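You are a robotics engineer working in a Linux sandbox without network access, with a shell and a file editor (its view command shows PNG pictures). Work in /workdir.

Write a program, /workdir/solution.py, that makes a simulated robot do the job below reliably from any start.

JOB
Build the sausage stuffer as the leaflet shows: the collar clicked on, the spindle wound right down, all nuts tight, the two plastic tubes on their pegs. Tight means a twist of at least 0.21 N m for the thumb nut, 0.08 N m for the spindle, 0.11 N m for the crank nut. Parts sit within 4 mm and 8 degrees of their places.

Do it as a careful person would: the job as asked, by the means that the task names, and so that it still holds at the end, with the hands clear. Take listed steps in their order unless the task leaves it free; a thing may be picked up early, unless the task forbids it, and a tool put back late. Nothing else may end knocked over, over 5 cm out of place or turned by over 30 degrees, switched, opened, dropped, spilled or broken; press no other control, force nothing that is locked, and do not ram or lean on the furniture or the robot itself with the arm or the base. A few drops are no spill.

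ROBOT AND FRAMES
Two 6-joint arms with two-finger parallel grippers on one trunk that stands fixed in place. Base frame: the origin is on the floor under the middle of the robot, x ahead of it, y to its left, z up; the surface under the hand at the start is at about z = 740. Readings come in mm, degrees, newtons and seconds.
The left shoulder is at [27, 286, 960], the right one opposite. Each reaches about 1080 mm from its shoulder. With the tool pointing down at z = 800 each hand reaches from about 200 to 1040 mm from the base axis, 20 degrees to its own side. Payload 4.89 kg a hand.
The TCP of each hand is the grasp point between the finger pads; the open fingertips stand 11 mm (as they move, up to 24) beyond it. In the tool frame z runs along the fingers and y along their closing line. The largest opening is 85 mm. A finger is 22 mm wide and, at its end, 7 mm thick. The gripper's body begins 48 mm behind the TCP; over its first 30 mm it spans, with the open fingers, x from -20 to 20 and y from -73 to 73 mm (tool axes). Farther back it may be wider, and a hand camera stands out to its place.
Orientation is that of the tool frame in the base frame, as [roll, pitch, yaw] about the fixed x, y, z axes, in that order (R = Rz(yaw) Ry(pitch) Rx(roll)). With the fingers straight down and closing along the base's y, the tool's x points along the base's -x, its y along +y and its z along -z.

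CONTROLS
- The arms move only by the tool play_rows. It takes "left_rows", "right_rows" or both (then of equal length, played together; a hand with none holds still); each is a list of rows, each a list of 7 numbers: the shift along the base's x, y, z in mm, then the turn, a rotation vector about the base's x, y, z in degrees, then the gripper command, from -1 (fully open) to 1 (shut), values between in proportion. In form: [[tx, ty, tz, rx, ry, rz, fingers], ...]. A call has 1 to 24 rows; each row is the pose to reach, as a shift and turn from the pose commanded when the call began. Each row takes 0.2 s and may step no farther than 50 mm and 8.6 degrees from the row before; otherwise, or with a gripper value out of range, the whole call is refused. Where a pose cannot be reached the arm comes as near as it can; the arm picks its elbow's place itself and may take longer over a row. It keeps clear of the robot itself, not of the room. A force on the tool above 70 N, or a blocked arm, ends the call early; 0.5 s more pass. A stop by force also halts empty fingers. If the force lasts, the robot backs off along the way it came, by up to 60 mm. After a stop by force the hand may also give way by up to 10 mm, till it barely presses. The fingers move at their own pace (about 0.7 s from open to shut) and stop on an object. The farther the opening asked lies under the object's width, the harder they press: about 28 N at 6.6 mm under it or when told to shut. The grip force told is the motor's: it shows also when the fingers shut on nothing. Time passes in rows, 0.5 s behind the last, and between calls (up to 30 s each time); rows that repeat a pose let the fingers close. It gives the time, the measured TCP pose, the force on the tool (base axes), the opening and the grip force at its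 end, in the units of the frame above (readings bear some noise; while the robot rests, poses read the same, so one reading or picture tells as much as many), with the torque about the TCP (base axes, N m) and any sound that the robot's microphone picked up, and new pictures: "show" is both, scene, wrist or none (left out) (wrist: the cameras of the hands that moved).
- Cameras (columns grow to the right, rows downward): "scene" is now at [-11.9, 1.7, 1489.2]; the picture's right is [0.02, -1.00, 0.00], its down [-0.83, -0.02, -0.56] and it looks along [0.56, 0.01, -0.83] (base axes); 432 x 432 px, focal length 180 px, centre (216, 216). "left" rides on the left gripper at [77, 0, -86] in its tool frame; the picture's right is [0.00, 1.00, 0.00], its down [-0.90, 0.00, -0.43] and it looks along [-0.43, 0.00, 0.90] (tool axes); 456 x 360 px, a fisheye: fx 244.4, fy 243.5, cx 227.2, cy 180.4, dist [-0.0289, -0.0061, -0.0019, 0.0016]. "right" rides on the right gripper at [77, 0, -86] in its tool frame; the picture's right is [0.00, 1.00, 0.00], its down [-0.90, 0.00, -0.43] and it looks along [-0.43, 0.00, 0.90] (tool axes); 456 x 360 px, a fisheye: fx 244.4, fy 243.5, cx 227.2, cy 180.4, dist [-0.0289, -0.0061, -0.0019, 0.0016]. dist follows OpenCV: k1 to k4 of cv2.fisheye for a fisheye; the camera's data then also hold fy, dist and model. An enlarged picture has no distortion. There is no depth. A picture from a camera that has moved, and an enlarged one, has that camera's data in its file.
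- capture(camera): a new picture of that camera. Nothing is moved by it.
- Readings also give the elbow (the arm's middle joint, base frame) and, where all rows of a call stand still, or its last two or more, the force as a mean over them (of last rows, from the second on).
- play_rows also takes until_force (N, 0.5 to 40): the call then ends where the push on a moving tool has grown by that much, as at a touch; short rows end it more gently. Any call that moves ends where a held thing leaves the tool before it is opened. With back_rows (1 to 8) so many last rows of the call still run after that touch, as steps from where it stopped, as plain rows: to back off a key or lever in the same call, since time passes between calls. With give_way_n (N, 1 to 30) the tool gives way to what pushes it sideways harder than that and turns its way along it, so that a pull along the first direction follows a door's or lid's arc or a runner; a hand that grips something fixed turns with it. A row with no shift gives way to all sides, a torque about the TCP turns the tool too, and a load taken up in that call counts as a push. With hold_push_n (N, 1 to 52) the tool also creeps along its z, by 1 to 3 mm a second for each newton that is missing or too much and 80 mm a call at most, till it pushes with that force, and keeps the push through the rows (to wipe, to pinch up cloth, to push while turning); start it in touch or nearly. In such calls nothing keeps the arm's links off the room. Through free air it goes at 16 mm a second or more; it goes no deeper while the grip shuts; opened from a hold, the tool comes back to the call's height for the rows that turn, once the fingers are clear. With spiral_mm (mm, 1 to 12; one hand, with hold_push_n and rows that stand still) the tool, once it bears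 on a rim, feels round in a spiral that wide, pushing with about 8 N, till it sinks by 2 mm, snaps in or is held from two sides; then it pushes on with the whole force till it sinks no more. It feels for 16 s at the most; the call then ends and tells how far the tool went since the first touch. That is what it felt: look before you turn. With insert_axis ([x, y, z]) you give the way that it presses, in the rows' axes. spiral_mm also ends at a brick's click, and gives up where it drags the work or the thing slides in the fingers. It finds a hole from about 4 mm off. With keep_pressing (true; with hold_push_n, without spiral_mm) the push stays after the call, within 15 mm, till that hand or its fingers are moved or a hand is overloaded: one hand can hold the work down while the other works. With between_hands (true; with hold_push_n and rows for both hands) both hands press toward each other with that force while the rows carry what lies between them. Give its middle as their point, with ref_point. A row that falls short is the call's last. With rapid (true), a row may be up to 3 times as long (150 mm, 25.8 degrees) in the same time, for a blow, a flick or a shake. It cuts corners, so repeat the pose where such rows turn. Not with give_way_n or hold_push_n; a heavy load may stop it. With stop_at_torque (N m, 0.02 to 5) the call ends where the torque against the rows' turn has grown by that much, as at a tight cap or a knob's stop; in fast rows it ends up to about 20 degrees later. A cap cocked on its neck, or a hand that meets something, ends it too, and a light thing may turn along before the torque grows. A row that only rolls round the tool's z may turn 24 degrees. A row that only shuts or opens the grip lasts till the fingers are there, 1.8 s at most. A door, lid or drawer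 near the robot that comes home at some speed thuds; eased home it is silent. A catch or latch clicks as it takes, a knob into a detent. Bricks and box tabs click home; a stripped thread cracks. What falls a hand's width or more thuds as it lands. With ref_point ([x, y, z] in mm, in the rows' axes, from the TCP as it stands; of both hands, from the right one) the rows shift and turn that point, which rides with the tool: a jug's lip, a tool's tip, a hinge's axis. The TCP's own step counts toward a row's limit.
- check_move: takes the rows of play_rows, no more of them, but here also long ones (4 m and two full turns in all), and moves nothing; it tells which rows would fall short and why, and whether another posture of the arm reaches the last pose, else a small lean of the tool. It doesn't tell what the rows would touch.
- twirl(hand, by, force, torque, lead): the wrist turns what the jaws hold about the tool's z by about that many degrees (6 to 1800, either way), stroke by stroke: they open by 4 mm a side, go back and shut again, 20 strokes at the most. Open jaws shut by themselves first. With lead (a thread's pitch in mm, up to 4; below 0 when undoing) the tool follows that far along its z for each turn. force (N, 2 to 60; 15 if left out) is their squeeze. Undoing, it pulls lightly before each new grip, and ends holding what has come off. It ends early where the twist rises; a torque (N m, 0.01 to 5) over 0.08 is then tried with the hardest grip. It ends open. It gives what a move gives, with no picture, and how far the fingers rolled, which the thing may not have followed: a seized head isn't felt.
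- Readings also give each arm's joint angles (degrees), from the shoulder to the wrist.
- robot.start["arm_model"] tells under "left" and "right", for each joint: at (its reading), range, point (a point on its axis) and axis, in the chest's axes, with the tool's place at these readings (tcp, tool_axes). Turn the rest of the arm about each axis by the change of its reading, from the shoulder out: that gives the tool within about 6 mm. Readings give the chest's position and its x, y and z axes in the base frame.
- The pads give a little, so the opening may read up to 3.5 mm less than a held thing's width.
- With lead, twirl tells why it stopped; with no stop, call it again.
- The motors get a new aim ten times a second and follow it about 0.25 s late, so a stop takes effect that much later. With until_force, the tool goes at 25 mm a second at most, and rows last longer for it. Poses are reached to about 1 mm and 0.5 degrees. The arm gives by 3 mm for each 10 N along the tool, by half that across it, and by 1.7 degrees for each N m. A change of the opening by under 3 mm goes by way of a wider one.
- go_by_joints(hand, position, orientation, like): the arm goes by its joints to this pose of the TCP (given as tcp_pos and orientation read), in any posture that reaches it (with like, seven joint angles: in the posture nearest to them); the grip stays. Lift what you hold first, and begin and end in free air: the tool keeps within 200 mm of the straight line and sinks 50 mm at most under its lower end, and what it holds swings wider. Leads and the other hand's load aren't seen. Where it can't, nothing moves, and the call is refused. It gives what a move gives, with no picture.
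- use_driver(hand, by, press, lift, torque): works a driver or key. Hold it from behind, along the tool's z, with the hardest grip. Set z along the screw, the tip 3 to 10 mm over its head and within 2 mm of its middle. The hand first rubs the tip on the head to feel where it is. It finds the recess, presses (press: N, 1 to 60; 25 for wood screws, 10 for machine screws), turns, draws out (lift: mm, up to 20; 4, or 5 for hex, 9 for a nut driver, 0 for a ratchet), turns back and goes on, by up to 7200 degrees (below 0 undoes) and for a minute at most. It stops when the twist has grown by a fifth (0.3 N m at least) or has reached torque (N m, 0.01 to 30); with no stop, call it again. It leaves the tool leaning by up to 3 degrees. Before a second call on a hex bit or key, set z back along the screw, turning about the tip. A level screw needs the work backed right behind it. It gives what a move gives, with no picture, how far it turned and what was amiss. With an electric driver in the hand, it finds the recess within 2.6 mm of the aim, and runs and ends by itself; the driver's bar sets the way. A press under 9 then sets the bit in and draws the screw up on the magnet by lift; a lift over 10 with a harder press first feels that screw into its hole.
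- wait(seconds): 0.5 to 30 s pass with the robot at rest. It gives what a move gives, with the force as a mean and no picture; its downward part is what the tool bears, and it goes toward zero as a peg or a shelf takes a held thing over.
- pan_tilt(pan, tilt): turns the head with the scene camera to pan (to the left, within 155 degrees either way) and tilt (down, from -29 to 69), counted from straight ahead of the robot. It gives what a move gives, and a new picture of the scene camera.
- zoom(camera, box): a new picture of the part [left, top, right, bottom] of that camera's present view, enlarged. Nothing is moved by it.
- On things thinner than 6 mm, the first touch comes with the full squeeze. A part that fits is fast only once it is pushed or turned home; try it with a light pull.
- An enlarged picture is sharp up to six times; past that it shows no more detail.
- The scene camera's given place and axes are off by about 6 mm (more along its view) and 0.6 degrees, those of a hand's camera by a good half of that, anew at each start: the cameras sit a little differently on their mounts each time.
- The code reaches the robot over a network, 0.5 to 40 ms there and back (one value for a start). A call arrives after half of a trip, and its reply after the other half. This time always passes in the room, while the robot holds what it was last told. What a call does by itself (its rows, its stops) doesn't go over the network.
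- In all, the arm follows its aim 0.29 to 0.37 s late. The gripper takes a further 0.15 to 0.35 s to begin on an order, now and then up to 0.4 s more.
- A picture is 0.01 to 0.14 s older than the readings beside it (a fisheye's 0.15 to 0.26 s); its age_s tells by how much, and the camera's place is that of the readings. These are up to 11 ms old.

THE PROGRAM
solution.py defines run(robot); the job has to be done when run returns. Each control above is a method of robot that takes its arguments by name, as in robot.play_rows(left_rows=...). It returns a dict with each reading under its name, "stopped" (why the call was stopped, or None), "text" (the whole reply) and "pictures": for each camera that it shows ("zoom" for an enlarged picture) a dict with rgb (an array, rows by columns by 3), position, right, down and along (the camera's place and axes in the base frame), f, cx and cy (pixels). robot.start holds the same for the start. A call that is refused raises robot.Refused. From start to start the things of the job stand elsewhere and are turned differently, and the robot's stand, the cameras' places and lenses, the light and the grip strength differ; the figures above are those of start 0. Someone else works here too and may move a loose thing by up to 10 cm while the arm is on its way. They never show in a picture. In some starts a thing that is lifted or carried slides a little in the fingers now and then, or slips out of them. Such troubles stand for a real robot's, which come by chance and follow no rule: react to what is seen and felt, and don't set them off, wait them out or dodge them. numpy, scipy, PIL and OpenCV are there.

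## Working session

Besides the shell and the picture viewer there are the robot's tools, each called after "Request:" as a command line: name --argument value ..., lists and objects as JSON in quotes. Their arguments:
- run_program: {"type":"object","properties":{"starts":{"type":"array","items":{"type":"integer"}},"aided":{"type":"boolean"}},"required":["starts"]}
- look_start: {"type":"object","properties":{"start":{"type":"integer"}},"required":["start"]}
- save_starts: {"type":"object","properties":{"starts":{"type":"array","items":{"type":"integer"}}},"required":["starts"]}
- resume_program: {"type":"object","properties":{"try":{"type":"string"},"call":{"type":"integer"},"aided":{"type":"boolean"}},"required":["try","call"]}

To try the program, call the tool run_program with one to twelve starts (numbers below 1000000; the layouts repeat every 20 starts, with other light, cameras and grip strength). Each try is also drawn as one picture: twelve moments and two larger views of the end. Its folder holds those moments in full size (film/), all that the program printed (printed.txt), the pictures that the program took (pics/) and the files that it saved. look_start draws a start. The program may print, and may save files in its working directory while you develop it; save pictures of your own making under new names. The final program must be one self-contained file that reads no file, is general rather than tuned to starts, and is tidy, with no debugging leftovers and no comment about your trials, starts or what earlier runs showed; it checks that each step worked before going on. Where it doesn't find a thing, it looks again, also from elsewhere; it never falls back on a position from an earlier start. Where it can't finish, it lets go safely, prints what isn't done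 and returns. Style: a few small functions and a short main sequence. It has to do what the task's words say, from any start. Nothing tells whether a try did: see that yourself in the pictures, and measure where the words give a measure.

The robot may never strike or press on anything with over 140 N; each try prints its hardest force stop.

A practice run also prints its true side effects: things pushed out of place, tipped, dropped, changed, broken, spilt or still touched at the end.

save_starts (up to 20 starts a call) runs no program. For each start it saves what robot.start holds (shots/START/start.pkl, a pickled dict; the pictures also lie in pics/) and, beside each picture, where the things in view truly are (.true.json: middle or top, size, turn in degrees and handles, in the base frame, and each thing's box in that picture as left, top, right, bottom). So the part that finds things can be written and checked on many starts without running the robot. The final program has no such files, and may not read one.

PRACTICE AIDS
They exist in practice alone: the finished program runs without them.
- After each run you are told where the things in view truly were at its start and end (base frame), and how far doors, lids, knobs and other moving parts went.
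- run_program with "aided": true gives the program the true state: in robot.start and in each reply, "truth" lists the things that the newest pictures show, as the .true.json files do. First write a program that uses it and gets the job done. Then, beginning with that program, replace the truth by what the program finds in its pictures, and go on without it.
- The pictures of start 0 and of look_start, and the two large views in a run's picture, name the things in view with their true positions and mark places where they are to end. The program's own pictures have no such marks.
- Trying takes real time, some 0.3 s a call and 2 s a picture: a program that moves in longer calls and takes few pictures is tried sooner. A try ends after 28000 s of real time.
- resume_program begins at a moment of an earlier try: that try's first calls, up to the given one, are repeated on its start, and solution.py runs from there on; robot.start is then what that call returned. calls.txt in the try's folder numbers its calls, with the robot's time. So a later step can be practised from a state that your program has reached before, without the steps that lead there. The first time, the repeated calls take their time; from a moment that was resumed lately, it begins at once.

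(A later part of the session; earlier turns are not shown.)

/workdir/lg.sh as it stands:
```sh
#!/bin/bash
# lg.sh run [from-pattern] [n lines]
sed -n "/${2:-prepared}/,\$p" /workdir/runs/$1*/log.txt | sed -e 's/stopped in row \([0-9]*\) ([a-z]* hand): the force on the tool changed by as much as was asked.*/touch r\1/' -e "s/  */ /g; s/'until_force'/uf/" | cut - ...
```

```bash
cd /workdir; sed -i 's#/workdir/runs/$1\*/log.txt#/workdir/runs/$1/log.txt#' lg.sh; ./lg.sh 021_start1 "prepared" 175 210
```

```text
 59 94.0 prepared cpu 58
 59 94.0 ===== 0 barrel
 59 94.0 > locate barrel
 61 128.7 20r [-291.4 -236.8 -63.1 16.6 12.9 104. ] r -> [ 399.9 -520.1 1087.6] F [-0.4 1.2 -0.2] w 85.4 0.1 left_mean force: [-0.23, 0.13, 0.0] right_mean force: [-0.25, 0.22, -0.02]
 63 133.6 21r [ 283.5 -467.3 -117. 3.3 -21.9 16.4] l -> [684.2 50.8 972.8] F [0.4 0. 0.5] w 85.1 0.1 left_mean force: [0.03, -0.52, -0.17] right_mean force: [0.08, 0.26, 0.06]
 66 137.9 18r [ 27.4 53.1 -0. -0.2 0.2 -89.8] l -> [710.6 105.6 973.6] F [-0.1 0.3 0.1] w 85.1 0.1 left_mean force: [-0.12, -0.46, 0.31] right_mean force: [0.07, 0.13, 0.06]
 67 137.9 fit#23 measure BARREL sup 0.65 moved [-0.5 -0.9 1.4 -1.1 -0.3 -2.6] at [735.6 66.4 748.7] tilt 0.1
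 67 137.9 > take barrel
 67 137.9 > approach barrel
 69 141.4 8r [ -16.9 -52.9 -108.9 21.1 6.6 1.3] l -> [692.3 52.8 864.5] F [0.2 0.3 0.1] w 17.3 0.1 left_mean force: [0.06, -0.05, -0.28] right_mean force: [-0.24, -0.14, -0.03]
 69 141.4 grip cost 0.0 lean 0 open 18 back 35 room 12 left
 70 141.4 fit#24 take BARREL sup 0.75 moved [-0.1 0. -0. -0. -0.1 -0.1] at [735.5 66.4 748.7] tilt 0.1
 70 141.4 fit#25 take BARREL sup 0.64 moved [-0.1 -0. 0. -0. 0. -0.4] at [735.5 66.4 748.7] tilt 0.1
 71 144.2 9r [ 1.3 0.1 -34.7 0.1 -0. -0.2] l {uf: 4.0} -> [695.3 53.2 829.2] F [0.9 0.1 0.7] w 17.3 0.0 
 72 145.6 2r [0. 0. 0. 0. 0. 0.] l -> [695.2 52.3 828.9] F [ 0.1 0.2 -0.5] w 4.0 24.7 left_mean force: [-0.23, -0.02, -0.03] right_mean force: [0.13, 0.01, 0.22]
 72 145.6 > put
 72 145.6 > hover
 73 147.1 4r [ 0. 0. 30. 0. 0. 0.] l -> [695. 52.8 858.9] F [ 0.2 0.1 -3.5] w 4.0 25.3 
 75 151.6 18r [ -72.5 -204. 10.9 0.2 -0.2 -0.5] l -> [ 624.3 -151.1 871. ] F [ 0. -1.2 -4. ] w 4.0 25.1 left_mean force: [0.52, -0.37, -3.97] right_mean force: [-0.03, -0.04, -0.17]
 75 151.6 > check_host
 76 151.6 fit#26 check_host BASE sup 0.58 moved [ 0.1 0.1 0. -0. 0. 0.4] at [ 664.2 -136.7 739.1] tilt 0.0
 77 151.6 fit#27 check_load BARREL sup 0.67 moved [-1.7 -1.8 0.3 0.6 -0.2 0.6] at [ 665.1 -138.7 790.6] tilt 0.4
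 78 152.8 2r [ -1.2 1.2 -14.3 0.3 -0.2 0.6] l -> [ 622.5 -150.4 856.4] F [ 0.3 0. -3.4] w 4.0 25.6 
 79 153.7 1r [0.6 0.3 0.3 0. 0. 0. ] l -> [ 622.5 -150.4 856.3] F [ 0.3 -0.4 -3.7] w 4.0 24.9 
 80 154.5 1r [0.6 0.3 0.4 0. 0. 0. ] l -> [ 623.6 -150.4 856.1] F [ 0.4 -0.2 -3.1] w 4.0 25.2 
 81 155.3 1r [-0.5 0.3 0.6 0. 0. 0. ] l -> [ 622.7 -149.2 857. ] F [-0.6 -0.6 -3.7] w 4.0 25.7 
 82 156.1 1r [ 0.4 -0.9 -0.3 0. 0. 0. ] l -> [ 623.3 -150.2 857.5] F [-0.1 0.2 -3.9] w 4.0 25.4 
 82 156.1 place [ 664.1 -136.7 755.1] final lean 1 misfit 0.3 0.1
 82 156.1 > feed
 83 158.2 7r [ 0. 0. -9.8 0. 0. 0. ] l {uf: 4.0} -> [ 622.4 -149.8 848.4] F [-0.2 -0.5 -1.8] w 4.0 25.1 
 84 159.2 2r [ 0. 0. -8.3 0. 0. 0. ] l {uf: 4.0} -> [ 622.2 -150.8 847.2] F [ 1.6 -2.6 -3.2] w 4.0 25.5 STOP touch r2
 85 164.1 2r [0. 0. 0. 0. 0. 0.] l {'hold_push_n': 9, 'insert_axis': [-0.0, -0.0, -1.0], 'spiral_mm': 4} -> [ 622.8 -151.7 836.7] F [ 0.5 0.7 -2.5] w 4.0 25.6 STOP stopped in row 2 (left hand): it sank and bear
 86 165.3 3r [ 0. 0. -4. 0. 0. 0.] l {uf: 4.0} -> [ 622.8 -151.8 836.7] F [-0.3 0.3 -1.5] w 4.0 24.8 STOP touch r3
 86 165.3 fed to 1.5
 87 167.2 6r [0. 0. 0. 0. 0. 0.] l {'hold_push_n': 10, 'insert_axis': [-0.0, -0.0, -1.0]} -> [ 622.9 -151.8 836.7] F [-1.7 1.1 7.3] w 4.0 25.3 left_mean force: [-1.26, 1.56, 5.73] right_mean force: [-0.12, -0.0
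 88 168.8 2r [0. 0. 0. 0. 0. 0.] l -> [ 622.8 -151.8 836.8] F [-0.4 -1.3 -0.1] w 10.8 0.0 left_mean force: [0.0, 0.16, -0.58] right_mean force: [-0.07, -0.08, 0.33]
 89 170.0 3r [-0.2 -0.8 35. 0. 0. 0. ] l -> [ 622.9 -152.9 867.1] F [ 0.1 -0.1 -0.1] w 10.8 0.0 
 89 170.0 > locate barrel
 91 173.8 15r [-12.3 14.4 113.4 -14.7 -20. 71.3] l -> [ 610.5 -138.1 980.8] F [-0.4 0.9 0.2] w 40.1 0.1 left_mean force: [0.18, 0.35, -0.09] right_mean force: [-0.16, -0.1, -0.17]
 94 178.4 19r [ 39.3 41.1 -0.3 -0.1 0.2 -90. ] l -> [649.9 -97.6 980.2] F [-0.1 0.3 0.9] w 40.1 0.1 left_mean force: [0.14, 0.06, 0.21] right_mean force: [-0.07, -0.2, -0.04]
 95 178.4 fit#28 measure BARREL sup 0.67 moved [ 0. -1. 1.4 -0.1 -0.1 -0.9] at [ 664.1 -137.7 756.5] tilt 0.1
 95 178.4 fit#29 measure BARREL sup 0.67 moved [ 0. -1. -2.6 -0.1 -0.1 -0.9] at [ 664.1 -137.7 756.5] tilt 0.1
 95 178.4 fit#30 measure BARREL sup 0.66 moved [ 0. -1. -6.7 -0.1 -0.1 -0.8] at [ 664.2 -137.7 756.5] tilt 0.1
 95 178.4 done barrel [-0. -1. 1.4] tilt 0.1 84s cpu 2
 95 178.4 ===== 1 steel tube
 95 178.4 > locate steel tube
 97 183.4 19r [-141. 121.1 -50.1 0. -0.2 93.6] l -> [508.6 24.4 929.2] F [-0.3 0.4 -0.2] w 40.1 0.2 left_mean force: [-0.13, -0.07, 0.13] right_mean force: [-0.03, 0.01, -0.11]
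 100 187.7 18r [ 24.6 28.4 0.9 -0.2 -0.3 -89.8] l -> [533.7 52. 931.5] F [0. 0. 0.5] w 40.1 0.1 left_mean force: [0.19, -0.27, 0.14] right_mean force: [0.36, -0.22, -0.22]
 101 187.7 fit#31 measure STEEL_TUBE sup 0.64 moved [-1.3 -0.1 -2.2 1.1 -0.3 0.2] at [576.7 28.1 765.5] tilt 89.0
 101 187.7 > take steel tube
 101 187.7 > approach steel tube
 103 192.9 18r [ -6. -26.6 -112.3 17. 19.4 86.3] l -> [527.6 25.1 818.8] F [0. 0.3 0.1] w 34.0 0.0 left_mean force: [-0.09, -0.22, 0.16] right_mean force: [0.14, -0.07, 0.01]
 103 192.9 grip cost 0.0 lean 1 open 34 back 35 room 12 left
 104 192.9 fit#32 take STEEL_TUBE sup 0.82 moved [ 0.1 0. 0. 0. -0.1 -0. ] at [576.7 28.1 765.6] tilt 89.1
 104 192.9 fit#33 take STEEL_TUBE sup 0.64 moved [-0. 0. 0.1 0.2 -0. 0. ] at [576.7 28.2 765.6] tilt 89.1
 105 195.4 8r [ -0.5 0.3 -34.6 0. -0.2 -0. ] l {uf: 4.0} -> [526.5 25.7 783.7] F [0. 0.2 0.1] w 34.0 0.1 
 106 196.8 2r [0. 0. 0. 0. 0. 0.] l -> [526.6 25.7 783.8] F [ 0.4 -0.2 0.9] w 20.4 22.1 left_mean force: [-0.02, 0.0, 0.39] right_mean force: [-0.26, 0.03, -0.07]
 106 196.8 > put
 106 196.8 > hover
 107 198.3 4r [ 0. 0. 30. 0. 0. 0.] l -> [527.6 25.9 814.3] F [-1.1 0.4 0. ] w 20.4 21.8 
 109 201.5 11r [ -3.4 -167.8 -23.8 -0.1 -1.2 -1.4] l -> [ 523.8 -143.4 788.7] F [-0.4 0.4 1.1] w 20.4 22.0 left_mean force: [-0.35, -0.27, 1.44] right_mean force: [-0.19, -0.08, -0.06]
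 109 201.5 > check_host
 110 201.5 fit#34 check_host BARREL sup 0.37 moved [ 1.1 0.8 0. -0. 0. 0. ] at [ 665.2 -137. 756.5] tilt 0.1
 111 201.5 fit#35 check_load STEEL_TUBE sup 0.60 moved [-0.7 -0.2 0.4 0. -1.6 0. ] at [ 575.1 -142. 771.5] tilt 92.2
 112 202.7 2r [13.2 2. 3.5 -0.1 2.2 -0. ] l -> [ 537.1 -140.4 792.3] F [ 0.8 -0.2 -1.4] w 20.4 22.1 
 113 203.6 1r [ 0.1 -1. 0.3 0. 0. 0. ] l -> [ 536.9 -141.4 793.2] F [-1. -0.5 0.2] w 20.4 21.6 
 114 204.4 1r [ 0.3 0. -0.6 0. 0. 0. ] l -> [ 537. -141.2 792.2] F [-0.7 -0.3 -0.6] w 20.4 22.4 
 114 204.4 place [ 614.6 -139.1 773.1] final lean 2 misfit 0.5 0.4
 114 204.4 > feed
 115 206.4 7r [9.1 0.3 0. 0. 0. 0. ] l {uf: 4.0} -> [ 547. -141.3 793.2] F [ 0. 0.8 -1.8] w 20.4 22.1 
 116 207.6 3r [12.2 0.4 0. 0. 0. 0. ] l {uf: 4.0} -> [ 558.4 -140.1 793.2] F [-0.2 0.2 -1.7] w 20.4 22.1 
 117 209.7 6r [8.3 0.3 0. 0. 0. 0. ] l {uf: 4.0} -> [ 564.2 -141. 793.4] F [-0.6 0.6 -0.7] w 20.4 21.7 STOP touch r6
 117 209.7 fed to -0.0
 118 211.5 6r [0. 0. 0. 0. 0. 0.] l {'hold_push_n': 10, 'insert_axis': [1.0, 0.03, -0.0]} -> [ 564.6 -141. 793.7] F [-9.5 -1.2 -0.1] w 20.4 21.9 left_mean force: [-8.7, -0.6, -0.56] right_mean force: [-0.01, -0
 119 213.3 2r [0. 0. 0. 0. 0. 0.] l -> [ 564.5 -141. 793.7] F [ 0. 0.2 -1.2] w 27.0 0.0 left_mean force: [-0.4, 0.07, -0.19] right_mean force: [0.05, -0.17, 0.01]
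 120 214.6 3r [ 1.6 0.1 35. 0. 0. 0. ] l -> [ 569.9 -141. 830. ] F [-0.1 0.5 -0.2] w 27.0 0.2 
 120 214.6 > locate steel tube
 122 219.6 19r [ 3.6 27.4 104.5 -19.3 -18.6 -92.6] l -> [ 573.6 -112.5 933.2] F [-0.1 0.1 -0.1] w 40.0 0.1 left_mean force: [0.26, 0.16, 0.06] right_mean force: [-0.04, 0.15, -0.12]
 125 224.2 19r [-28.2 -26.7 1.3 0.2 0.1 90.1] l -> [ 545.6 -140. 934.9] F [-0.2 -0.4 -0.4] w 40.0 0.0 left_mean force: [-0.13, 0.14, 0.24] right_mean force: [-0.1, 0.2, -0.05]
 126 224.2 fit#36 measure STEEL_TUBE sup 0.54 moved [-0.7 0.5 2.7 1.2 -2.9 1.3] at [ 613.9 -138.6 775.8] tilt 92.9
 126 224.2 fit#37 measure STEEL_TUBE sup 0.53 moved [ 3.3 0.6 2.5 2.4 -2.7 1.2] at [ 613.8 -138.7 775.7] tilt 92.8
 126 224.2 fit#38 measure STEEL_TUBE sup 0.39 moved [ 4.2 0.6 2.6 0.6 -3.1 1.2] at [ 610.8 -138.8 775.7] tilt 93.1
 126 224.2 done steel tube [2.7 0.5 0.7] tilt 3.2 46s cpu 2
 126 224.2 ===== 2 fork
 126 224.2 > locate fork
 128 228.8 16r [ 94.3 215.5 0.6 -0.1 0.1 -74.4] l -> [640.4 74.4 936.7] F [-0.1 0.3 0.2] w 40.0 0.1 left_mean force: [-0.14, 0.04, 0.19] right_mean force: [0.14, 0.1, -0.26]
 131 233.3 18r [-19. -28.2 -1.2 0.3 -0.2 89.7] l -> [620.4 47.9 933.6] F [-0.1 0. 0.1] w 40.0 0.2 left_mean force: [0.1, -0.15, 0.2] right_mean force: [0.08, -0.04, -0.04]
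 132 233.3 fit#39 measure FORK sup 0.62 moved [-1.2 0.3 -0.1 0.3 0.6 -0.1] at [644.8 51.9 749. ] tilt 0.9
 132 233.3 > take fork
 132 233.3 > approach fork
 134 236.8 8r [ 22.9 3.5 -85. -2.6 20.8 -9.3] l -> [643.1 50.9 850.4] F [0.5 1.1 0.2] w 73.0 0.2 left_mean force: [-0.11, 0.1, -0.35] right_mean force: [-0.12, 0.01, -0.15]
 134 236.8 grip cost 0.0 lean 1 open 73 back 35 room 12 left
 135 236.8 fit#40 take FORK sup 0.78 moved [ 0. -0.1 -0. 0. 0. -0.1] at [644.8 51.9 749. ] tilt 0.9
 135 236.8 fit#41 take FORK sup 0.71 moved [-0.7 -0.3 0. -0.3 0.7 -0.2] at [644.1 51.6 749. ] tilt 0.1
 136 239.3 8r [ 0.9 0.7 -36.8 -0.5 0.9 -0.2] l {uf: 4.0} -> [644.4 51.7 812.8] F [ 0.4 0.1 -1.1] w 73.0 0.1 
 137 240.8 2r [0. 0. 0. 0. 0. 0.] l -> [644.4 51.7 813. ] F [ 0.1 0.2 -0.7] w 58.7 22.7 left_mean force: [-0.06, 0.07, 0.3] right_mean force: [-0.01, 0.02, 0.1]
 137 240.8 > put
 137 240.8 > hover
 138 242.4 4r [ 0. 0. 30. 0. 0. 0.] l -> [645.2 51.6 841.7] F [0. 0.1 0.1] w 58.7 22.8 
 140 246.5 16r [ -38.3 -191. 15.4 -0.1 -0. -0.3] l -> [ 606.9 -141.1 859.6] F [ 0.3 -0.4 -0.5] w 58.7 22.2 left_mean force: [0.19, -0.15, -0.54] right_mean force: [0.07, -0.25, -0.28]
 140 246.5 > check_host
 141 246.5 fit#42 check_host BASE sup 0.63 moved [1.1 0.4 0. 0. 0. 0.2] at [ 665.2 -136.4 739.1] tilt 0.0
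 142 246.5 fit#43 check_load FORK sup 0.71 moved [-1. 0.2 1.4 -0.1 -0.1 -0.1] at [ 607.4 -140.9 794.2] tilt 0.1
 143 247.8 2r [ -0.8 1.6 -14.1 -0.1 0.1 -0.5] l -> [ 605.3 -138.9 844.6] F [ 0.4 -0.8 -0.6] w 58.7 22.8 
 144 248.7 1r [ 0.7 -0.7 0.9 0. 0. 0. ] l -> [ 606.2 -138.7 845.4] F [ 0. 0.2 -0.3] w 58.7 23.2 
 145 249.5 1r [-0.2 -0.9 0.1 0. 0. 0. ] l -> [ 606.1 -139.6 845.4] F [ 0.6 0.4 -0.5] w 58.7 22.6 
 145 249.5 place [ 606.5 -139.4 755.1] final lean 0 misfit 0.2 0.2
 145 249.5 > feed
 146 251.3 6r [ 0. 0. -8.9 0. 0. 0. ] l {uf: 4.0} -> [ 606.3 -138.6 835.4] F [1.8 0.2 0.1] w 58.7 23.1 
 147 252.3 2r [ 0. 0. -9.9 0. 0. 0. ] l {uf: 4.0} -> [ 606.3 -139.6 826.5] F [ 2.5 -0.9 1.4] w 58.7 23.0 
 148 254.1 6r [ 0. 0. -8.5 0. 0. 0. ] l {uf: 4.0} -> [ 606.6 -139. 820.7] F [0.5 0. 0.5] w 58.7 22.9 STOP touch r6
 148 254.1 fed to 0.2
 149 255.9 6r [0. 0. 0. 0. 0. 0.] l {'hold_push_n': 10, 'insert_axis': [-0.0, -0.0, -1.0]} -> [ 606.4 -139.1 820.6] F [-0.1 1.2 10.3] w 58.7 22.3 left_mean force: [1.23, 1.02, 8.81] right_mean force: [-0.28, 0.
 150 257.7 2r [0. 0. 0. 0. 0. 0.] l -> [ 606.6 -139.1 820.6] F [ 0.1 -0.1 0.6] w 66.0 0.0 left_mean force: [0.11, 0.0, 0.39] right_mean force: [-0.08, 0.16, 0.11]
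 151 259.8 3r [-0.1 -0. 35. 0. 0. 0. ] l -> [ 605.9 -139.3 851.1] F [-0.1 -0.4 0.1] w 66.0 0.0 
 151 259.8 > locate fork
 153 265.6 20r [ 0.9 24.4 90.4 -17. -17.6 -92. ] l -> [ 606.8 -114.8 940.9] F [-0.4 -0.1 -0.3] w 66.0 0.2 left_mean force: [0.0, 0.12, 0.07] right_mean force: [0.22, -0.08, 0.07]
 156 270.2 19r [-24.8 -24.3 0.6 0.1 -0.2 90.3] l -> [ 582. -138.7 941.7] F [-0.9 0.2 0.6] w 66.0 0.1 left_mean force: [0.0, 0.17, 0.13] right_mean force: [0.09, -0.06, 0.03]
 157 270.2 fit#44 measure FORK sup 0.63 moved [ 0.3 0.1 1.5 -0.3 1.9 0.2] at [ 606.8 -139.3 756.6] tilt 1.9
 157 270.2 fit#45 measure FORK sup 0.61 moved [ 0.1 0.1 -2.5 -0.1 2. 0.3] at [ 606.7 -139.3 756.7] tilt 2.0
 157 270.2 fit#46 measure FORK sup 0.51 moved [ 0.3 0.1 -2.2 -0.5 2.1 0.3] at [ 606.8 -139.3 760.9] tilt 2.1
 157 270.2 done fork [0.3 0.1 1.5] tilt 1.9 46s cpu 3
 157 270.2 ===== 3 piston
 157 270.2 > locate piston
 159 274.6 15r [128.9 386.6 28.5 -0.1 -0.1 -61.3] l -> [712. 248.3 969.3] F [-0.1 0.1 0.4] w 66.0 0.1 left_mean force: [0.1, 0.27, -0.06] right_mean force: [0.0, 0.15, -0.18]
 162 278.9 18r [-15.6 -48.1 0.9 -0.2 0.2 90.1] l -> [695.1 199.3 971.2] F [ 0. -0.6 0.3] w 66.0 0.0 left_mean force: [0.39, 0.13, 0.26] right_mean force: [0.0, -0.08, -0.01]
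 163 278.9 fit#47 measure PISTON sup 0.59 moved [-0.1 -0.9 -0.5 -0.3 0.2 0.8] at [727.6 216. 749. ] tilt 0.1
 163 278.9 > take piston
 163 278.9 > approach piston
 165 282.9 11r [ 32.3 16.9 -97.2 -4.6 21.8 -31.9] l -> [727.2 217.2 873.8] F [ 0. -0.2 -0.8] w 30.0 0.0 left_mean force: [-0.1, 0.03, 0.16] right_mean force: [-0.21, 0.17, -0.18]
 165 282.9 grip cost 0.0 lean 0 open 30 back 35 room 12 left
 166 282.9 fit#48 take PISTON sup 0.78 moved [ 0.2 0.1 -0. -0. -0.1 -0. ] at [727.8 216.1 749. ] tilt 0.2
 166 282.9 fit#49 take PISTON sup 0.57 moved [ 0.1 0.2 -0.1 0.1 -0.1 -0.2] at [727.7 216.2 748.9] tilt 0.2
 167 285.5 8r [ 0.2 -1. -34.8 -0.1 0. 0.1] l {uf: 4.0} -> [728. 214.8 838.9] F [-0.1 0. 0.1] w 30.0 0.1 
 168 286.9 2r [0. 0. 0. 0. 0. 0.] l -> [728.1 214.8 838.8] F [-0.3 0.1 0.1] w 16.1 24.6 left_mean force: [0.16, 0.23, 0.05] right_mean force: [-0.02, 0.01, 0.12]
 168 286.9 > put
 168 286.9 > hover
 169 288.4 4r [ 0. 0. 30. 0. 0. 0.] l -> [727.7 215.6 868.6] F [ 0. -0.7 -1. ] w 16.1 24.2 
 171 293.8 22r [ -63.6 -354. 79.4 0.1 0.2 -84. ] l -> [ 666.2 -139. 951.3] F [ 0.1 -1.1 -1.5] w 16.1 24.8 left_mean force: [0.25, -0.06, -1.9] right_mean force: [-0.01, -0.03, 0.0]
 171 293.8 > check_host
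 172 293.8 fit#50 check_host BARREL sup 0.75 moved [ 1. 0.3 -0. -0. 0. -0.1] at [ 665.1 -137.4 756.5] tilt 0.1
 173 293.8 fit#51 check_load PISTON sup 0.61 moved [-0.1 0. 0.3 0. -0.2 0. ] at [ 666.2 -138.5 861.1] tilt 0.3
 174 295.3 3r [ -2.1 0.9 -16. 0. 0. 0. ] l -> [ 662.2 -137.5 932.6] F [ 0.6 0.1 -1.2] w 16.1 24.6 
 175 296.1 1r [ 1.9 -0.6 2.7 0. 0. 0. ] l -> [ 663.4 -138.9 934.4] F [-0.4 0.5 -1.6] w 16.1 24.9 
 176 296.9 1r [0.7 0.8 0.9 0. 0. 0. ] l -> [ 664.8 -137.9 935.8] F [-0.1 -1. -1.1] w 16.1 24.4 
 177 297.8 1r [-0.7 -0.2 -0.5 0. 0. 0. ] l -> [ 663.8 -138.1 934.7] F [ 0.3 0.1 -0.2] w 16.1 24.8 
 177 297.8 place [ 664.1 -137.6 759.1] final lean 0 misfit 0.3 0.3
 177 297.8 > feed
 178 299.6 6r [ 0. 0. -8.4 0. 0. 0. ] l {uf: 4.0} -> [ 663.7 -137.7 927.8] F [-0.1 0.6 -1.6] w 16.1 24.4 
 179 303.2 15r [ 0. 0. -73.5 0. 0. 0. ] l {uf: 4.0} -> [ 663.8 -138.1 853.7] F [ 0.3 0.3 -1.8] w 16.1 24.9 
 180 304.7 5r [ 0. 0. -6.9 0. 0. 0. ] l {uf: 4.0} -> [ 664. -137.5 850.9] F [ 0.6 -0.6 -0.3] w 16.1 25.0 STOP touch r5
 180 304.7 fed to 1.6
 181 306.5 6r [0. 0. 0. 0. 0. 0.] l {'hold_push_n': 10, 'insert_axis': [-0.0, -0.0, -1.0]} -> [ 664.1 -137.6 850.9] F [-1.1 0.9 6.6] w 16.1 25.4 left_mean force: [-0.75, 1.1, 7.63] right_mean force: [-0.18, -0.
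 182 308.5 2r [0. 0. 0. 0. 0. 0.] l -> [ 664.1 -137.6 850.9] F [-0.2 0.1 -0.4] w 23.1 0.0 left_mean force: [0.27, 0.09, 0.04] right_mean force: [-0.16, -0.13, 0.04]
 183 309.8 3r [-0.1 -0. 35. 0. 0. 0. ] l -> [ 664.5 -136.8 880.3] F [-0.3 0.8 -0.6] w 23.1 0.0 
 183 309.8 > locate piston
 185 314.5 20r [ 7.3 1.6 102.7 -5.4 -7.5 105.1] l -> [ 672.1 -135.8 983.8] F [-0.2 -1.3 -0.3] w 39.8 0.1 left_mean force: [0.31, -0.1, -0.02] right_mean force: [-0.21, 0.06, -0.1]
 188 319.7 22r [ -9.8 -9.7 -0.8 -0.1 -0.6 -120. ] l -> [ 661.7 -145.9 982.9] F [0.4 0.4 0.2] w 39.8 0.2 left_mean force: [0.02, -0.12, 0.0] right_mean force: [-0.15, -0.07, 0.16]
 189 319.7 fit#52 measure PISTON sup 0.53 moved [ 0.2 0.5 2.6 -0.1 -0.1 -1. ] at [ 664.3 -137.1 761.7] tilt 0.1
 189 319.7 fit#53 measure PISTON sup 0.54 moved [ 0.2 0.5 -1.4 -0.1 -0.1 -1.9] at [ 664.3 -137.1 761.7] tilt 0.1
 189 319.7 fit#54 measure PISTON sup 0.51 moved [ 0.2 0.4 -5.5 -0.1 -0.1 -6.3] at [ 664.3 -137.3 761.6] tilt 0.2
 189 319.7 done piston [0.2 0.5 2.6] tilt 0.1 50s cpu 2
 189 319.7 ===== 4 seal
 189 319.7 > locate seal
 191 325.5 23r [-172.7 363.8 -64.7 -11.1 -12.9 123.8] l -> [489.6 217.5 918.7] F [-0.3 -0.4 -1.1] w 39.8 0.0 left_mean force: [-0.04, 0.46, -0.02] right_mean force: [-0.04, -0.04, 0.14]
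 194 329.9 18r [ 13.1 32.6 -0.5 0.1 -0. -90.1] l -> [503.1 250.5 917.5] F [-0.2 0.5 -0.5] w 39.8 0.0 left_mean force: [-0.08, 0.19, 0.02] right_mean force: [0.07, -0.21, 0.0]
 195 329.9 fit#55 measure SEAL sup 0.65 moved [ 0.1 -0. 0.1 1.4 -0.1 0.1] at [511.9 227.7 756.5] tilt 10.5
 195 329.9 > take seal
 195 329.9 > approach seal
 197 333.6 12r [ 9.4 -33.3 -104.3 27.5 11.8 36.1] l -> [511.2 216.9 813.3] F [-0.7 -0.6 0.1] w 39.8 0.1 left_mean force: [-0.05, -0.01, 0.35] right_mean force: [0.1, -0.09, 0.14]
 197 333.6 grip cost 0.0 lean 10 open 41 back 35 room 12 left
 198 333.6 fit#56 take SEAL sup 0.95 moved [-0.1 0. -0. 0. -0. -0. ] at [511.9 227.8 756.5] tilt 10.5
 198 333.6 fit#57 take SEAL sup 0.72 moved [-0.1 0. -0. 0. -0.1 0.2] at [511.9 227.8 756.4] tilt 10.5
 199 336.3 9r [ 0.9 6.7 -34.5 0.2 -0.1 0.2] l {uf: 4.0} -> [512.3 224.1 779.4] F [-0.4 -0.4 -0.3] w 39.8 0.1 
 200 339.0 2r [0. 0. 0. 0. 0. 0.] l -> [512.2 224. 779.6] F [ 0.5 -0.1 -0.2] w 56.3 0.1 left_mean force: [-0.12, -0.04, -0.03] right_mean force: [-0.08, 0.0, -0.02]
```

```bash
cd /workdir; sed -i "s/s\/'until_force'\/uf\//s\/'until_force'\/uf\/; s\/left_mean force: [^]]*] right_mean force: [^]]*]\/\/; s\/'hold_push_n'\/push\/; s\/'insert_axis': [^]]*]\/\//" lg.sh; cat lg.sh; ./lg.sh 021_start1 "===== 4" 40 200 | tail -28;  ./lg.sh 021_start2 "===== 4" 120 170 | grep -v "  check\| check right\| check left" | head -100
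```

```text
#!/bin/bash
# lg.sh run [from-pattern] [n lines]
sed -n "/${2:-prepared}/,\$p" /workdir/runs/$1/log.txt | sed -e 's/stopped in row \([0-9]*\) ([a-z]* hand): the force on the tool changed by as much as was asked.*/touch r\1/' -e "s/  */ /g; s/'until_force'/uf/; s/left_mean force: [^]]*] right_mean force: [^]]*]//; s/'hold_push_n'/push/; s/'insert_axis': [^]]*]//" | cut -c1-${4:-330} | head -${3:-200}
 200 339.0 2r [0. 0. 0. 0. 0. 0.] l -> [512.2 224. 779.6] F [ 0.5 -0.1 -0.2] w 56.3 0.1 
 200 339.0 TROUBLE take the fingers missed it
 200 339.0 > recover
 201 340.3 2r [0. 0. 0. 0. 0. 0.] l -> [513. 223.9 779.6] F [ 0.4 -0.6 -0.4] w 65.0 0.0 
 202 341.5 3r [ 0.4 -6.6 34.4 0. 0. 0. ] l -> [513.5 217.3 813.7] F [ 0.3 -0.4 -1.7] w 65.0 0.0 
 202 341.5 > locate seal
 204 345.3 15r [-24.5 0.5 104.5 -11.7 -28.3 51.4] l -> [488.7 217.7 918.1] F [ 0.5 0. -0.9] w 64.7 0.1 
 207 349.6 18r [ 14. 32.3 0.1 -0. -0.1 -89.6] l -> [502.1 250. 917.3] F [0.5 0.1 0.4] w 65.2 0.0 
 208 349.6 fit#58 measure SEAL sup 0.06 moved [-2.1 0.4 6.1 3.7 0.5 -0.6] at [509.8 228.1 762.6] tilt 14.3
 208 349.6 fit#59 measure SEAL sup 0.07 moved [ 0.6 -2.2 -2.1 1.1 -6. 2.9] at [511.5 215.8 771.3] tilt 29.8
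 210 355.2 21r [-28.6 -63.3 71.1 1. 4.7 114.8] l -> [474.2 187.1 989.8] F [-0.3 0.4 -0.7] w 65.2 0.0 
 213 359.0 15r [-14. 62.6 -1.4 -0.1 0.2 -70.1] l -> [460. 249.2 989. ] F [ 0.1 1.2 -0.6] w 65.2 0.0 
 216 362.8 15r [ 54.8 34.6 -0.6 0. 0.1 -70.1] l -> [515.3 283.8 986.7] F [ 0.3 0.5 -0.6] w 65.2 0.1 
 217 362.8 fit#60 find SEAL sup 0.13 moved [-2.5 -1.2 2.6 -0.9 -2. -0.1] at [620. 227.5 769.5] tilt 31.9
 217 362.8 SEARCH seal [511.9 227.8 749.1] 130 -> [620. 227.5 769.5]
 219 369.2 22r [ 84.4 -68.1 -56. -2.7 -4.3 119.1] l -> [599.4 215.7 931.5] F [ 0.5 0.6 -1. ] w 65.2 0.0 
 222 373.5 18r [ 11.6 33. -0.8 0.3 0. -89.9] l -> [610.2 248.7 930.5] F [ 0.2 -0.7 -0.1] w 65.2 0.1 
 223 373.5 fit#61 measure SEAL sup 0.11 moved [ 0.7 2. 0.9 0.7 -2.2 -0.2] at [620.7 229.5 770.4] tilt 30.3
 223 373.5 fit#62 measure SEAL sup 0.11 moved [-1. -2. -1.9 -3.7 -2.4 1.2] at [621.2 207.3 749.2] tilt 31.8
 225 379.0 21r [ -90.1 -205.2 208. 0.5 4.6 107. ] l -> [ 519.5 44. 1139.6] F [ 0.4 -0.8 -0.6] w 65.2 0.1 
 228 382.9 15r [-21.5 153.9 -1.1 -0. 0.1 -69.9] l -> [ 499.6 197.9 1137. ] F [-0.4 0.1 -1.4] w 65.2 0.1 
 231 386.7 15r [136. 73.5 1.5 -0.2 -0.1 -70.1] l -> [ 634.6 271.5 1137.6] F [ 0.6 -0.2 -1.3] w 64.7 0.1 
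 232 386.7 fit#63 find SEAL sup 0.11 moved [-1.2 3.8 -0.4 9.3 0.6 -3.7] at [721.7 -99.2 749.6] tilt 41.5
 232 386.7 SEARCH seal [619.3 136.4 749.1] 300 -> [721.7 -99.2 749.6]
 234 392.9 19r [ 91. -372.7 -225.3 4.8 5. 103.7] l -> [ 726.2 -100.8 913.4] F [ 0.1 0.5 -0.2] w 64.7 0.1 
 237 397.3 18r [ -3.3 -3.9 -1.1 0.1 0.1 -89.8] l -> [ 723.2 -104.9 912.2] F [0.5 0. 0.5] w 64.7 0.1 
 238 397.3 fit#64 measure SEAL sup 0.06 moved [-1.4 0.5 1.5 -0.8 1.2 1.7] at [720.3 -98.6 751. ] tilt 41.2
 238 397.3 fit#65 measure SEAL sup 0.10 moved [ 2.1 0.4 -5.5 -0.7 0.1 0.4] at [ 701.2 -113.3 743.9] tilt 70.7
 185 354.1 ===== 4 seal
 185 354.1 > locate seal
 187 360.5 23r [-199.8 336.4 -72.2 -11.7 -13. 127.9] l -> [297.3 305.2 910.1] F [-0.5 0.2 0. ] w 40.0 0.0 
 190 364.9 18r [ 13.6 36. 1.1 -0.1 0. -89.8] l -> [312.1 341.3 911.8] F [-0.3 -0.6 0.2] w 40.0 0.1 
 191 364.9 fit#85 measure SEAL sup 0.79 moved [ 0.1 -0.1 -0.1 1.1 0.8 -1. ] at [323.5 316.5 750.7] tilt 15.1
 191 364.9 > take seal
 191 364.9 > approach seal
 193 371.4 13r [ 19.2 7.3 -95.4 18.2 14.9 51.4] l -> [330.7 348.7 816.6] F [-1.3 -0.1 -0.4] w 23.1 0.1 
 193 371.4 grip cost 7.5 lean 4 open 22 back 35 room 12 left
 194 371.4 fit#86 take SEAL sup 0.88 moved [-0. -0. 0.1 -0. -0.1 -0.1] at [323.5 316.5 750.7] tilt 15.2
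 194 371.4 fit#87 take SEAL sup 0.73 moved [-0. -0.1 0.1 -0.3 -0.1 0.3] at [323.5 316.5 750.8] tilt 15.3
 195 374.3 9r [ 0.7 2.4 -35.2 -0.3 -0.3 0.5] l {uf: 4.0} -> [331.4 351.2 781.7] F [-0.2 0. -0.1] w 22.7 0.0 
 196 376.0 2r [0. 0. 0. 0. 0. 0.] l -> [331.3 351.4 781.7] F [-0.7 0.4 -0.1] w 8.8 31.5 
 196 376.0 > put
 196 376.0 > hover
 197 377.6 4r [ 0. 0. 30. 0. 0. 0.] l -> [331.2 351.2 811.1] F [-0.4 0.7 -0.4] w 8.8 31.8 
 199 381.1 13r [ 265.3 -100.3 -13.7 -2. 15.4 14.8] l -> [596.8 251.2 797.9] F [ 0.4 0.3 -0.3] w 8.8 32.0 
 200 381.1 fit#88 check_load SEAL sup 0.76 moved [-0.2 0.8 -1. 1. 0.2 2.1] at [591. 214.5 771.1] tilt 1.8
 201 382.3 2r [ -2. -1.7 -13.4 1.8 0. 1.9] l -> [595.1 249.2 784.8] F [-0.2 0.4 -0.4] w 8.8 31.9 
 201 382.3 place [590.3 213.5 747.5] ASIDE 10 lean 15 misfit 0.3 0.3
 201 382.3 > feed
 202 384.4 7r [ 0. 0. -9.2 0. 0. 0. ] l {uf: 4.0} -> [595.3 248.2 776.3] F [-1.6 0.8 1.8] w 8.8 31.8 
 203 385.6 3r [ 0. 0. -3.3 0. 0. 0. ] l {uf: 4.0} -> [595.3 248.1 776.3] F [0. 0.1 1.7] w 8.8 31.3 STOP touch r3
 203 385.6 fed to 0.8
 204 387.1 2r [0. 0. 0. 0. 0. 0.] l -> [595.4 248.1 776.3] F [-0.6 -0.3 0.5] w 15.3 0.1 
 205 388.4 3r [ 9. -0.7 33.8 0. 0. 0. ] l -> [604.3 248.4 809.5] F [0.5 1. 0.6] w 15.3 0.1 
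 205 388.4 > locate seal
 207 392.8 16r [-25.6 -10.4 98.5 -22.3 -32.2 -66.2] l -> [578.2 237.3 908.1] F [0.9 0. 0.2] w 39.9 0.1 
 210 397.1 17r [-12.4 -35.4 -0.1 -0.1 0. 90. ] l -> [566.4 202.7 908.5] F [-0.2 -1. 1.1] w 39.9 0.0 
 211 397.1 fit#89 measure SEAL sup 0.88 moved [ 0.5 -1.1 0.6 -0. -0.1 0.1] at [590.8 212.3 748.1] tilt 0.1
 211 397.1 > take seal
 211 397.1 > approach seal
 213 400.6 10r [ 24.3 9.6 -102.7 -4.4 21.4 -24. ] l -> [591.1 212.2 805.7] F [-0.7 0.1 0.5] w 40.7 0.0 
 213 400.6 grip cost 0.0 lean 0 open 41 back 35 room 12 left
 214 400.6 fit#90 take SEAL sup 0.94 moved [-0. 0. 0. 0. -0.2 0. ] at [590.8 212.3 748.1] tilt 0.3
 214 400.6 fit#91 take SEAL sup 0.86 moved [-0. 0. 0.1 0. -0.1 0.2] at [590.8 212.3 748.2] tilt 0.2
 215 403.4 9r [ -0.4 0.1 -34.8 0.1 0.1 0.2] l {uf: 4.0} -> [590. 211.7 770.4] F [-0.6 0.4 0.2] w 40.7 0.1 
 216 404.9 2r [0. 0. 0. 0. 0. 0.] l -> [590.2 211.7 770.3] F [-0.6 -0.2 0.5] w 59.8 0.0 
 216 404.9 TROUBLE take the fingers missed it
 216 404.9 > recover
 217 406.5 2r [0. 0. 0. 0. 0. 0.] l -> [590.2 211.7 771.1] F [0.1 0.7 2.1] w 68.3 0.1 
 218 407.8 3r [-0.2 0.1 35. 0. 0. 0. ] l -> [590. 212. 805.3] F [ 0.6 0.9 -0.1] w 67.2 0.1 
 218 407.8 > locate seal
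 220 411.7 15r [-10.7 24.9 103.4 -12.5 -19.3 -65.6] l -> [579.5 238.1 908.9] F [ 0. -0.5 0.8] w 67.2 0.0 
 223 416.0 17r [-13.3 -37.3 -0.2 -0.5 -0.2 90.1] l -> [565.9 200. 908.3] F [-0.1 0.6 0.4] w 67.2 0.1 
 224 416.0 fit#92 measure SEAL sup 0.85 moved [-1. -2.6 -0. -0.1 0. 0.4] at [589.8 209.8 748.1] tilt 0.2
 224 416.0 > take seal
 224 416.0 > approach seal
 226 419.8 10r [ 23.6 9.8 -101.4 -3.9 21.7 -26. ] l -> [590.5 209.7 806.7] F [0.1 0.3 0. ] w 41.1 0.0 
 226 419.8 grip cost 1.5 lean 0 open 41 back 35 room 12 left
 227 419.8 fit#93 take SEAL sup 0.92 moved [-0.2 0. 0. 0. -0.1 0. ] at [589.6 209.8 748.2] tilt 0.3
 227 419.8 fit#94 take SEAL sup 0.79 moved [-0.1 0. 0. 0. -0. -0. ] at [589.7 209.8 748.2] tilt 0.2
 228 422.5 8r [ -0.9 0.1 -34.8 0.2 0.2 -0. ] l {uf: 4.0} -> [589. 209.5 773.3] F [ 0.2 -0.3 -0.5] w 41.1 0.1 
 229 424.0 2r [0. 0. 0. 0. 0. 0.] l -> [589.1 209.6 773.3] F [ 0.4 0.5 -0.4] w 60.1 0.0 
 229 424.0 TROUBLE take the fingers missed it
 229 424.0 > recover
 230 430.0 2r [0. 0. 0. 0. 0. 0.] l -> [589.1 209.6 773.3] F [0.2 0.2 0.7] w 69.2 0.1 
 231 431.3 3r [-0. -0.1 35. 0. 0. 0. ] l -> [589.2 209.4 808.2] F [0.2 0.4 0.4] w 69.2 0.1 
 231 431.3 > locate seal
 233 435.1 15r [-10.9 25. 100.5 -13.3 -18.9 -63.2] l -> [576.5 234.3 908.1] F [ 0.1 0. -0.6] w 69.2 0.1 
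 236 439.5 18r [-11.4 -35.9 0.6 0. 0.1 90.1] l -> [566.4 199. 908.7] F [0. 0. 0.2] w 69.2 0.1 
 237 439.5 fit#95 measure SEAL sup 0.02 moved [ 0.6 -0.1 3.2 -1.1 -2.4 -0.1] at [590.3 209.7 751.4] tilt 2.8
 237 439.5 fit#96 measure SEAL sup 0.03 moved [-4.3 0.5 2.7 -1.1 5.1 -1.5] at [596.9 207.9 773.3] tilt 6.5
 239 445.1 21r [ 24.3 69.5 79. 2.6 4. -114.8] l -> [590.3 267.9 988. ] F [ 0.5 0.7 -0.6] w 69.2 0.1 
 242 448.9 15r [-55.4 -37.1 -0.3 -0.1 -0.1 69.8] l -> [534.8 231.2 988.3] F [-0.3 0. -0.3] w 69.2 0.0 
 245 452.7 15r [ 16.5 -65.7 -0.6 0.2 -0.1 70.4] l -> [552.2 164.3 988.1] F [0.9 0.2 0.9] w 69.2 0.0 
 246 452.7 fit#97 find SEAL sup 0.17 moved [ 0.7 0.4 3.7 0.1 -5.1 -2.1] at [701.5 75.8 772.1] tilt 34.3
 246 452.7 SEARCH seal [589.7 209.8 749.6] 130 -> [701.5 75.8 772.1]
 248 459.0 23r [ 139.5 -64.5 -56.1 -1.1 -4.5 -122. ] l -> [691.3 101.2 930.6] F [ 0.4 -0.1 -0.5] w 69.2 0.1 
 251 463.6 19r [-16.9 -35.5 1.4 -0.2 0. 90. ] l -> [673.7 65.4 932.2] F [ 0.2 -0.6 -0.5] w 69.2 0.0 
 252 463.6 fit#98 measure SEAL sup 0.15 moved [ 0.5 1.5 4. -3.2 -4.8 5.2] at [702. 77.3 776.1] tilt 35.0
 252 463.6 fit#99 measure SEAL sup 0.19 moved [ -3.6 0.3 7.2 -1.8 -10.4 -4.7] at [704.6 75.1 781.6] tilt 55.2
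 254 469.2 21r [-185.9 319.2 205.6 3. 3.6 -108.8] l -> [ 488.2 384.8 1137.9] F [ 0.1 -0.3 -0.6] w 69.2 0.1 
 257 473.0 15r [-133.6 -86.7 -0.1 0.1 -0.2 69.9] l -> [ 355. 298. 1138.2] F [-0.3 0.5 -0.6] w 69.2 0.0 
 260 476.8 15r [ 35.2 -154.6 -0.4 -0.2 -0.1 70.1] l -> [ 390.3 142.4 1137.4] F [-0.6 -0.5 -1.9] w 68.9 0.1 
 261 476.8 fit#100 find SEAL sup 0.19 moved [ 1.9 -1.7 -3.4 -0.2 3.8 1.2] at [668.8 1.1 760.7] tilt 20.5
 261 476.8 SEARCH seal [482.9 246.2 749.6] 300 -> [668.8 1.1 760.7]
 263 484.1 24r [ 274.1 -115.5 -216.4 -1. -4.9 -127. ] l -> [665.4 28. 919.7] F [-0.5 0.1 0.5] w 68.9 0.0 
 266 489.0 19r [-21.9 -33.2 1.3 0. 0.2 89.6] l -> [642.7 -5.4 922. ] F [ 1.6 -0.4 -0.6] w 68.9 0.2 
 267 489.0 fit#101 measure SEAL sup 0.03 moved [ 1.6 0.2 -1.2 -2. -2.2 0.2] at [670.4 1.3 759.5] tilt 17.6
 267 489.0 fit#102 measure SEAL sup 0.15 moved [-4.8 -1.2 -4.3 1.6 11. -4.3] at [702.1 -1.1 763.1] tilt 50.5
 269 495.6 24r [-104.1 62. 127.5 3.9 3. -125.6] l -> [ 538.1 56.5 1049.7] F [-1. -0.5 -0.1] w 68.9 0.1 
 272 499.4 15r [-102.9 -18.2 -0.2 -0. 0.2 69.8] l -> [ 434.8 38.9 1049.5] F [ 0.2 -0.6 0.3] w 68.9 0.0 
 275 503.3 15r [ -17.7 -104. 0. -0.1 -0.3 70.5] l -> [ 417.3 -65.6 1050.9] F [-0.4 0.4 0.6] w 68.9 0.0 
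 276 503.3 fit#103 find SEAL sup 0.15 moved [-11.3 0.6 8.5 2.8 -0.5 -2.6] at [684.7 -28.7 760.2] tilt 57.7
 276 503.3 SEARCH seal [500. -26.3 749.6] 200 -> [684.7 -28.7 760.2]
 278 509.8 20r [ 263.4 60.4 -132. -2. -4. -105.3] l -> [680.7 -5.3 917.4] F [ 0. -0.3 0.4] w 68.9 0.1 
 281 514.5 19r [-21.6 -31.5 1.5 0.3 0.2 89.6] l -> [659.7 -36.3 919.4] F [-0.2 -0.8 -0.6] w 68.9 0.2 
 282 514.5 fit#104 measure SEAL sup 0.04 moved [2. 2.9 2.2 4.2 2.8 2.4] at [686.7 -25.8 762.5] tilt 62.6
 282 514.5 fit#105 measure SEAL sup 0.12 moved [-2.8 2.7 0.2 -0. 2.3 5.8] at [711.7 -28.7 770.8] tilt 74.4
 284 521.1 24r [-259.7 556.3 170.2 -1.9 21.6 -8.7] l -> [ 398.4 519.5 1089.4] F [ 0.5 0.2 -0.1] w 68.6 0.1 
 285 522.0 1r [0. 0. 0. 0. 0. 0.] l -> [ 398.4 519.5 1089.4] F [-0.5 -0.5 0.5] w 68.6 0.1 
 287 526.6 19r [ 73.6 76.1 48.7 13.6 -14.8 84.9] r -> [ 472.8 -442. 1137.4] F [ 0. -0.4 0.7] w 85.1 0.0 
 290 530.5 15r [-123.1 100.6 0.7 0.1 0.1 -69.8] r -> [ 349.9 -342.4 1137.7] F [ 0.4 -0.4 -0.7] w 85.1 0.0 
 293 534.4 15r [ 52.8 151. 0.4 -0.2 0.2 -70.3] r -> [ 403.3 -190.5 1138.7] F [-0.8 0. -0.1] w 85.1 0.1 
 294 534.4 fit#106 find SEAL sup 0.37 moved [-1.9 1.9 -0.6 3.3 1.1 -0.3] at [ 757.2 -269.8 754.9] tilt 6.9
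 294 534.4 SEARCH seal [ 483.3 -304.2 749.6] 300 -> [ 757.2 -269.8 754.9]
 296 540.2 16r [ 330.8 -65.4 -223.1 -2.8 -2.9 22. ] r -> [ 733.5 -256.7 916.2] F [ 0.4 -0.3 0.5] w 85.1 0.0 
 299 544.7 18r [ 9.5 -36.9 -0.6 0. -0.2 89.8] r -> [ 742.7 -293.3 915.8] F [ 1.1 -0.3 0.4] w 85.1 0.1 
 300 544.7 fit#107 measure SEAL sup 0.11 moved [-0.5 2.1 -1.7 4.1 12.1 -6.1] at [ 756.7 -267.7 753.2] tilt 17.9
```

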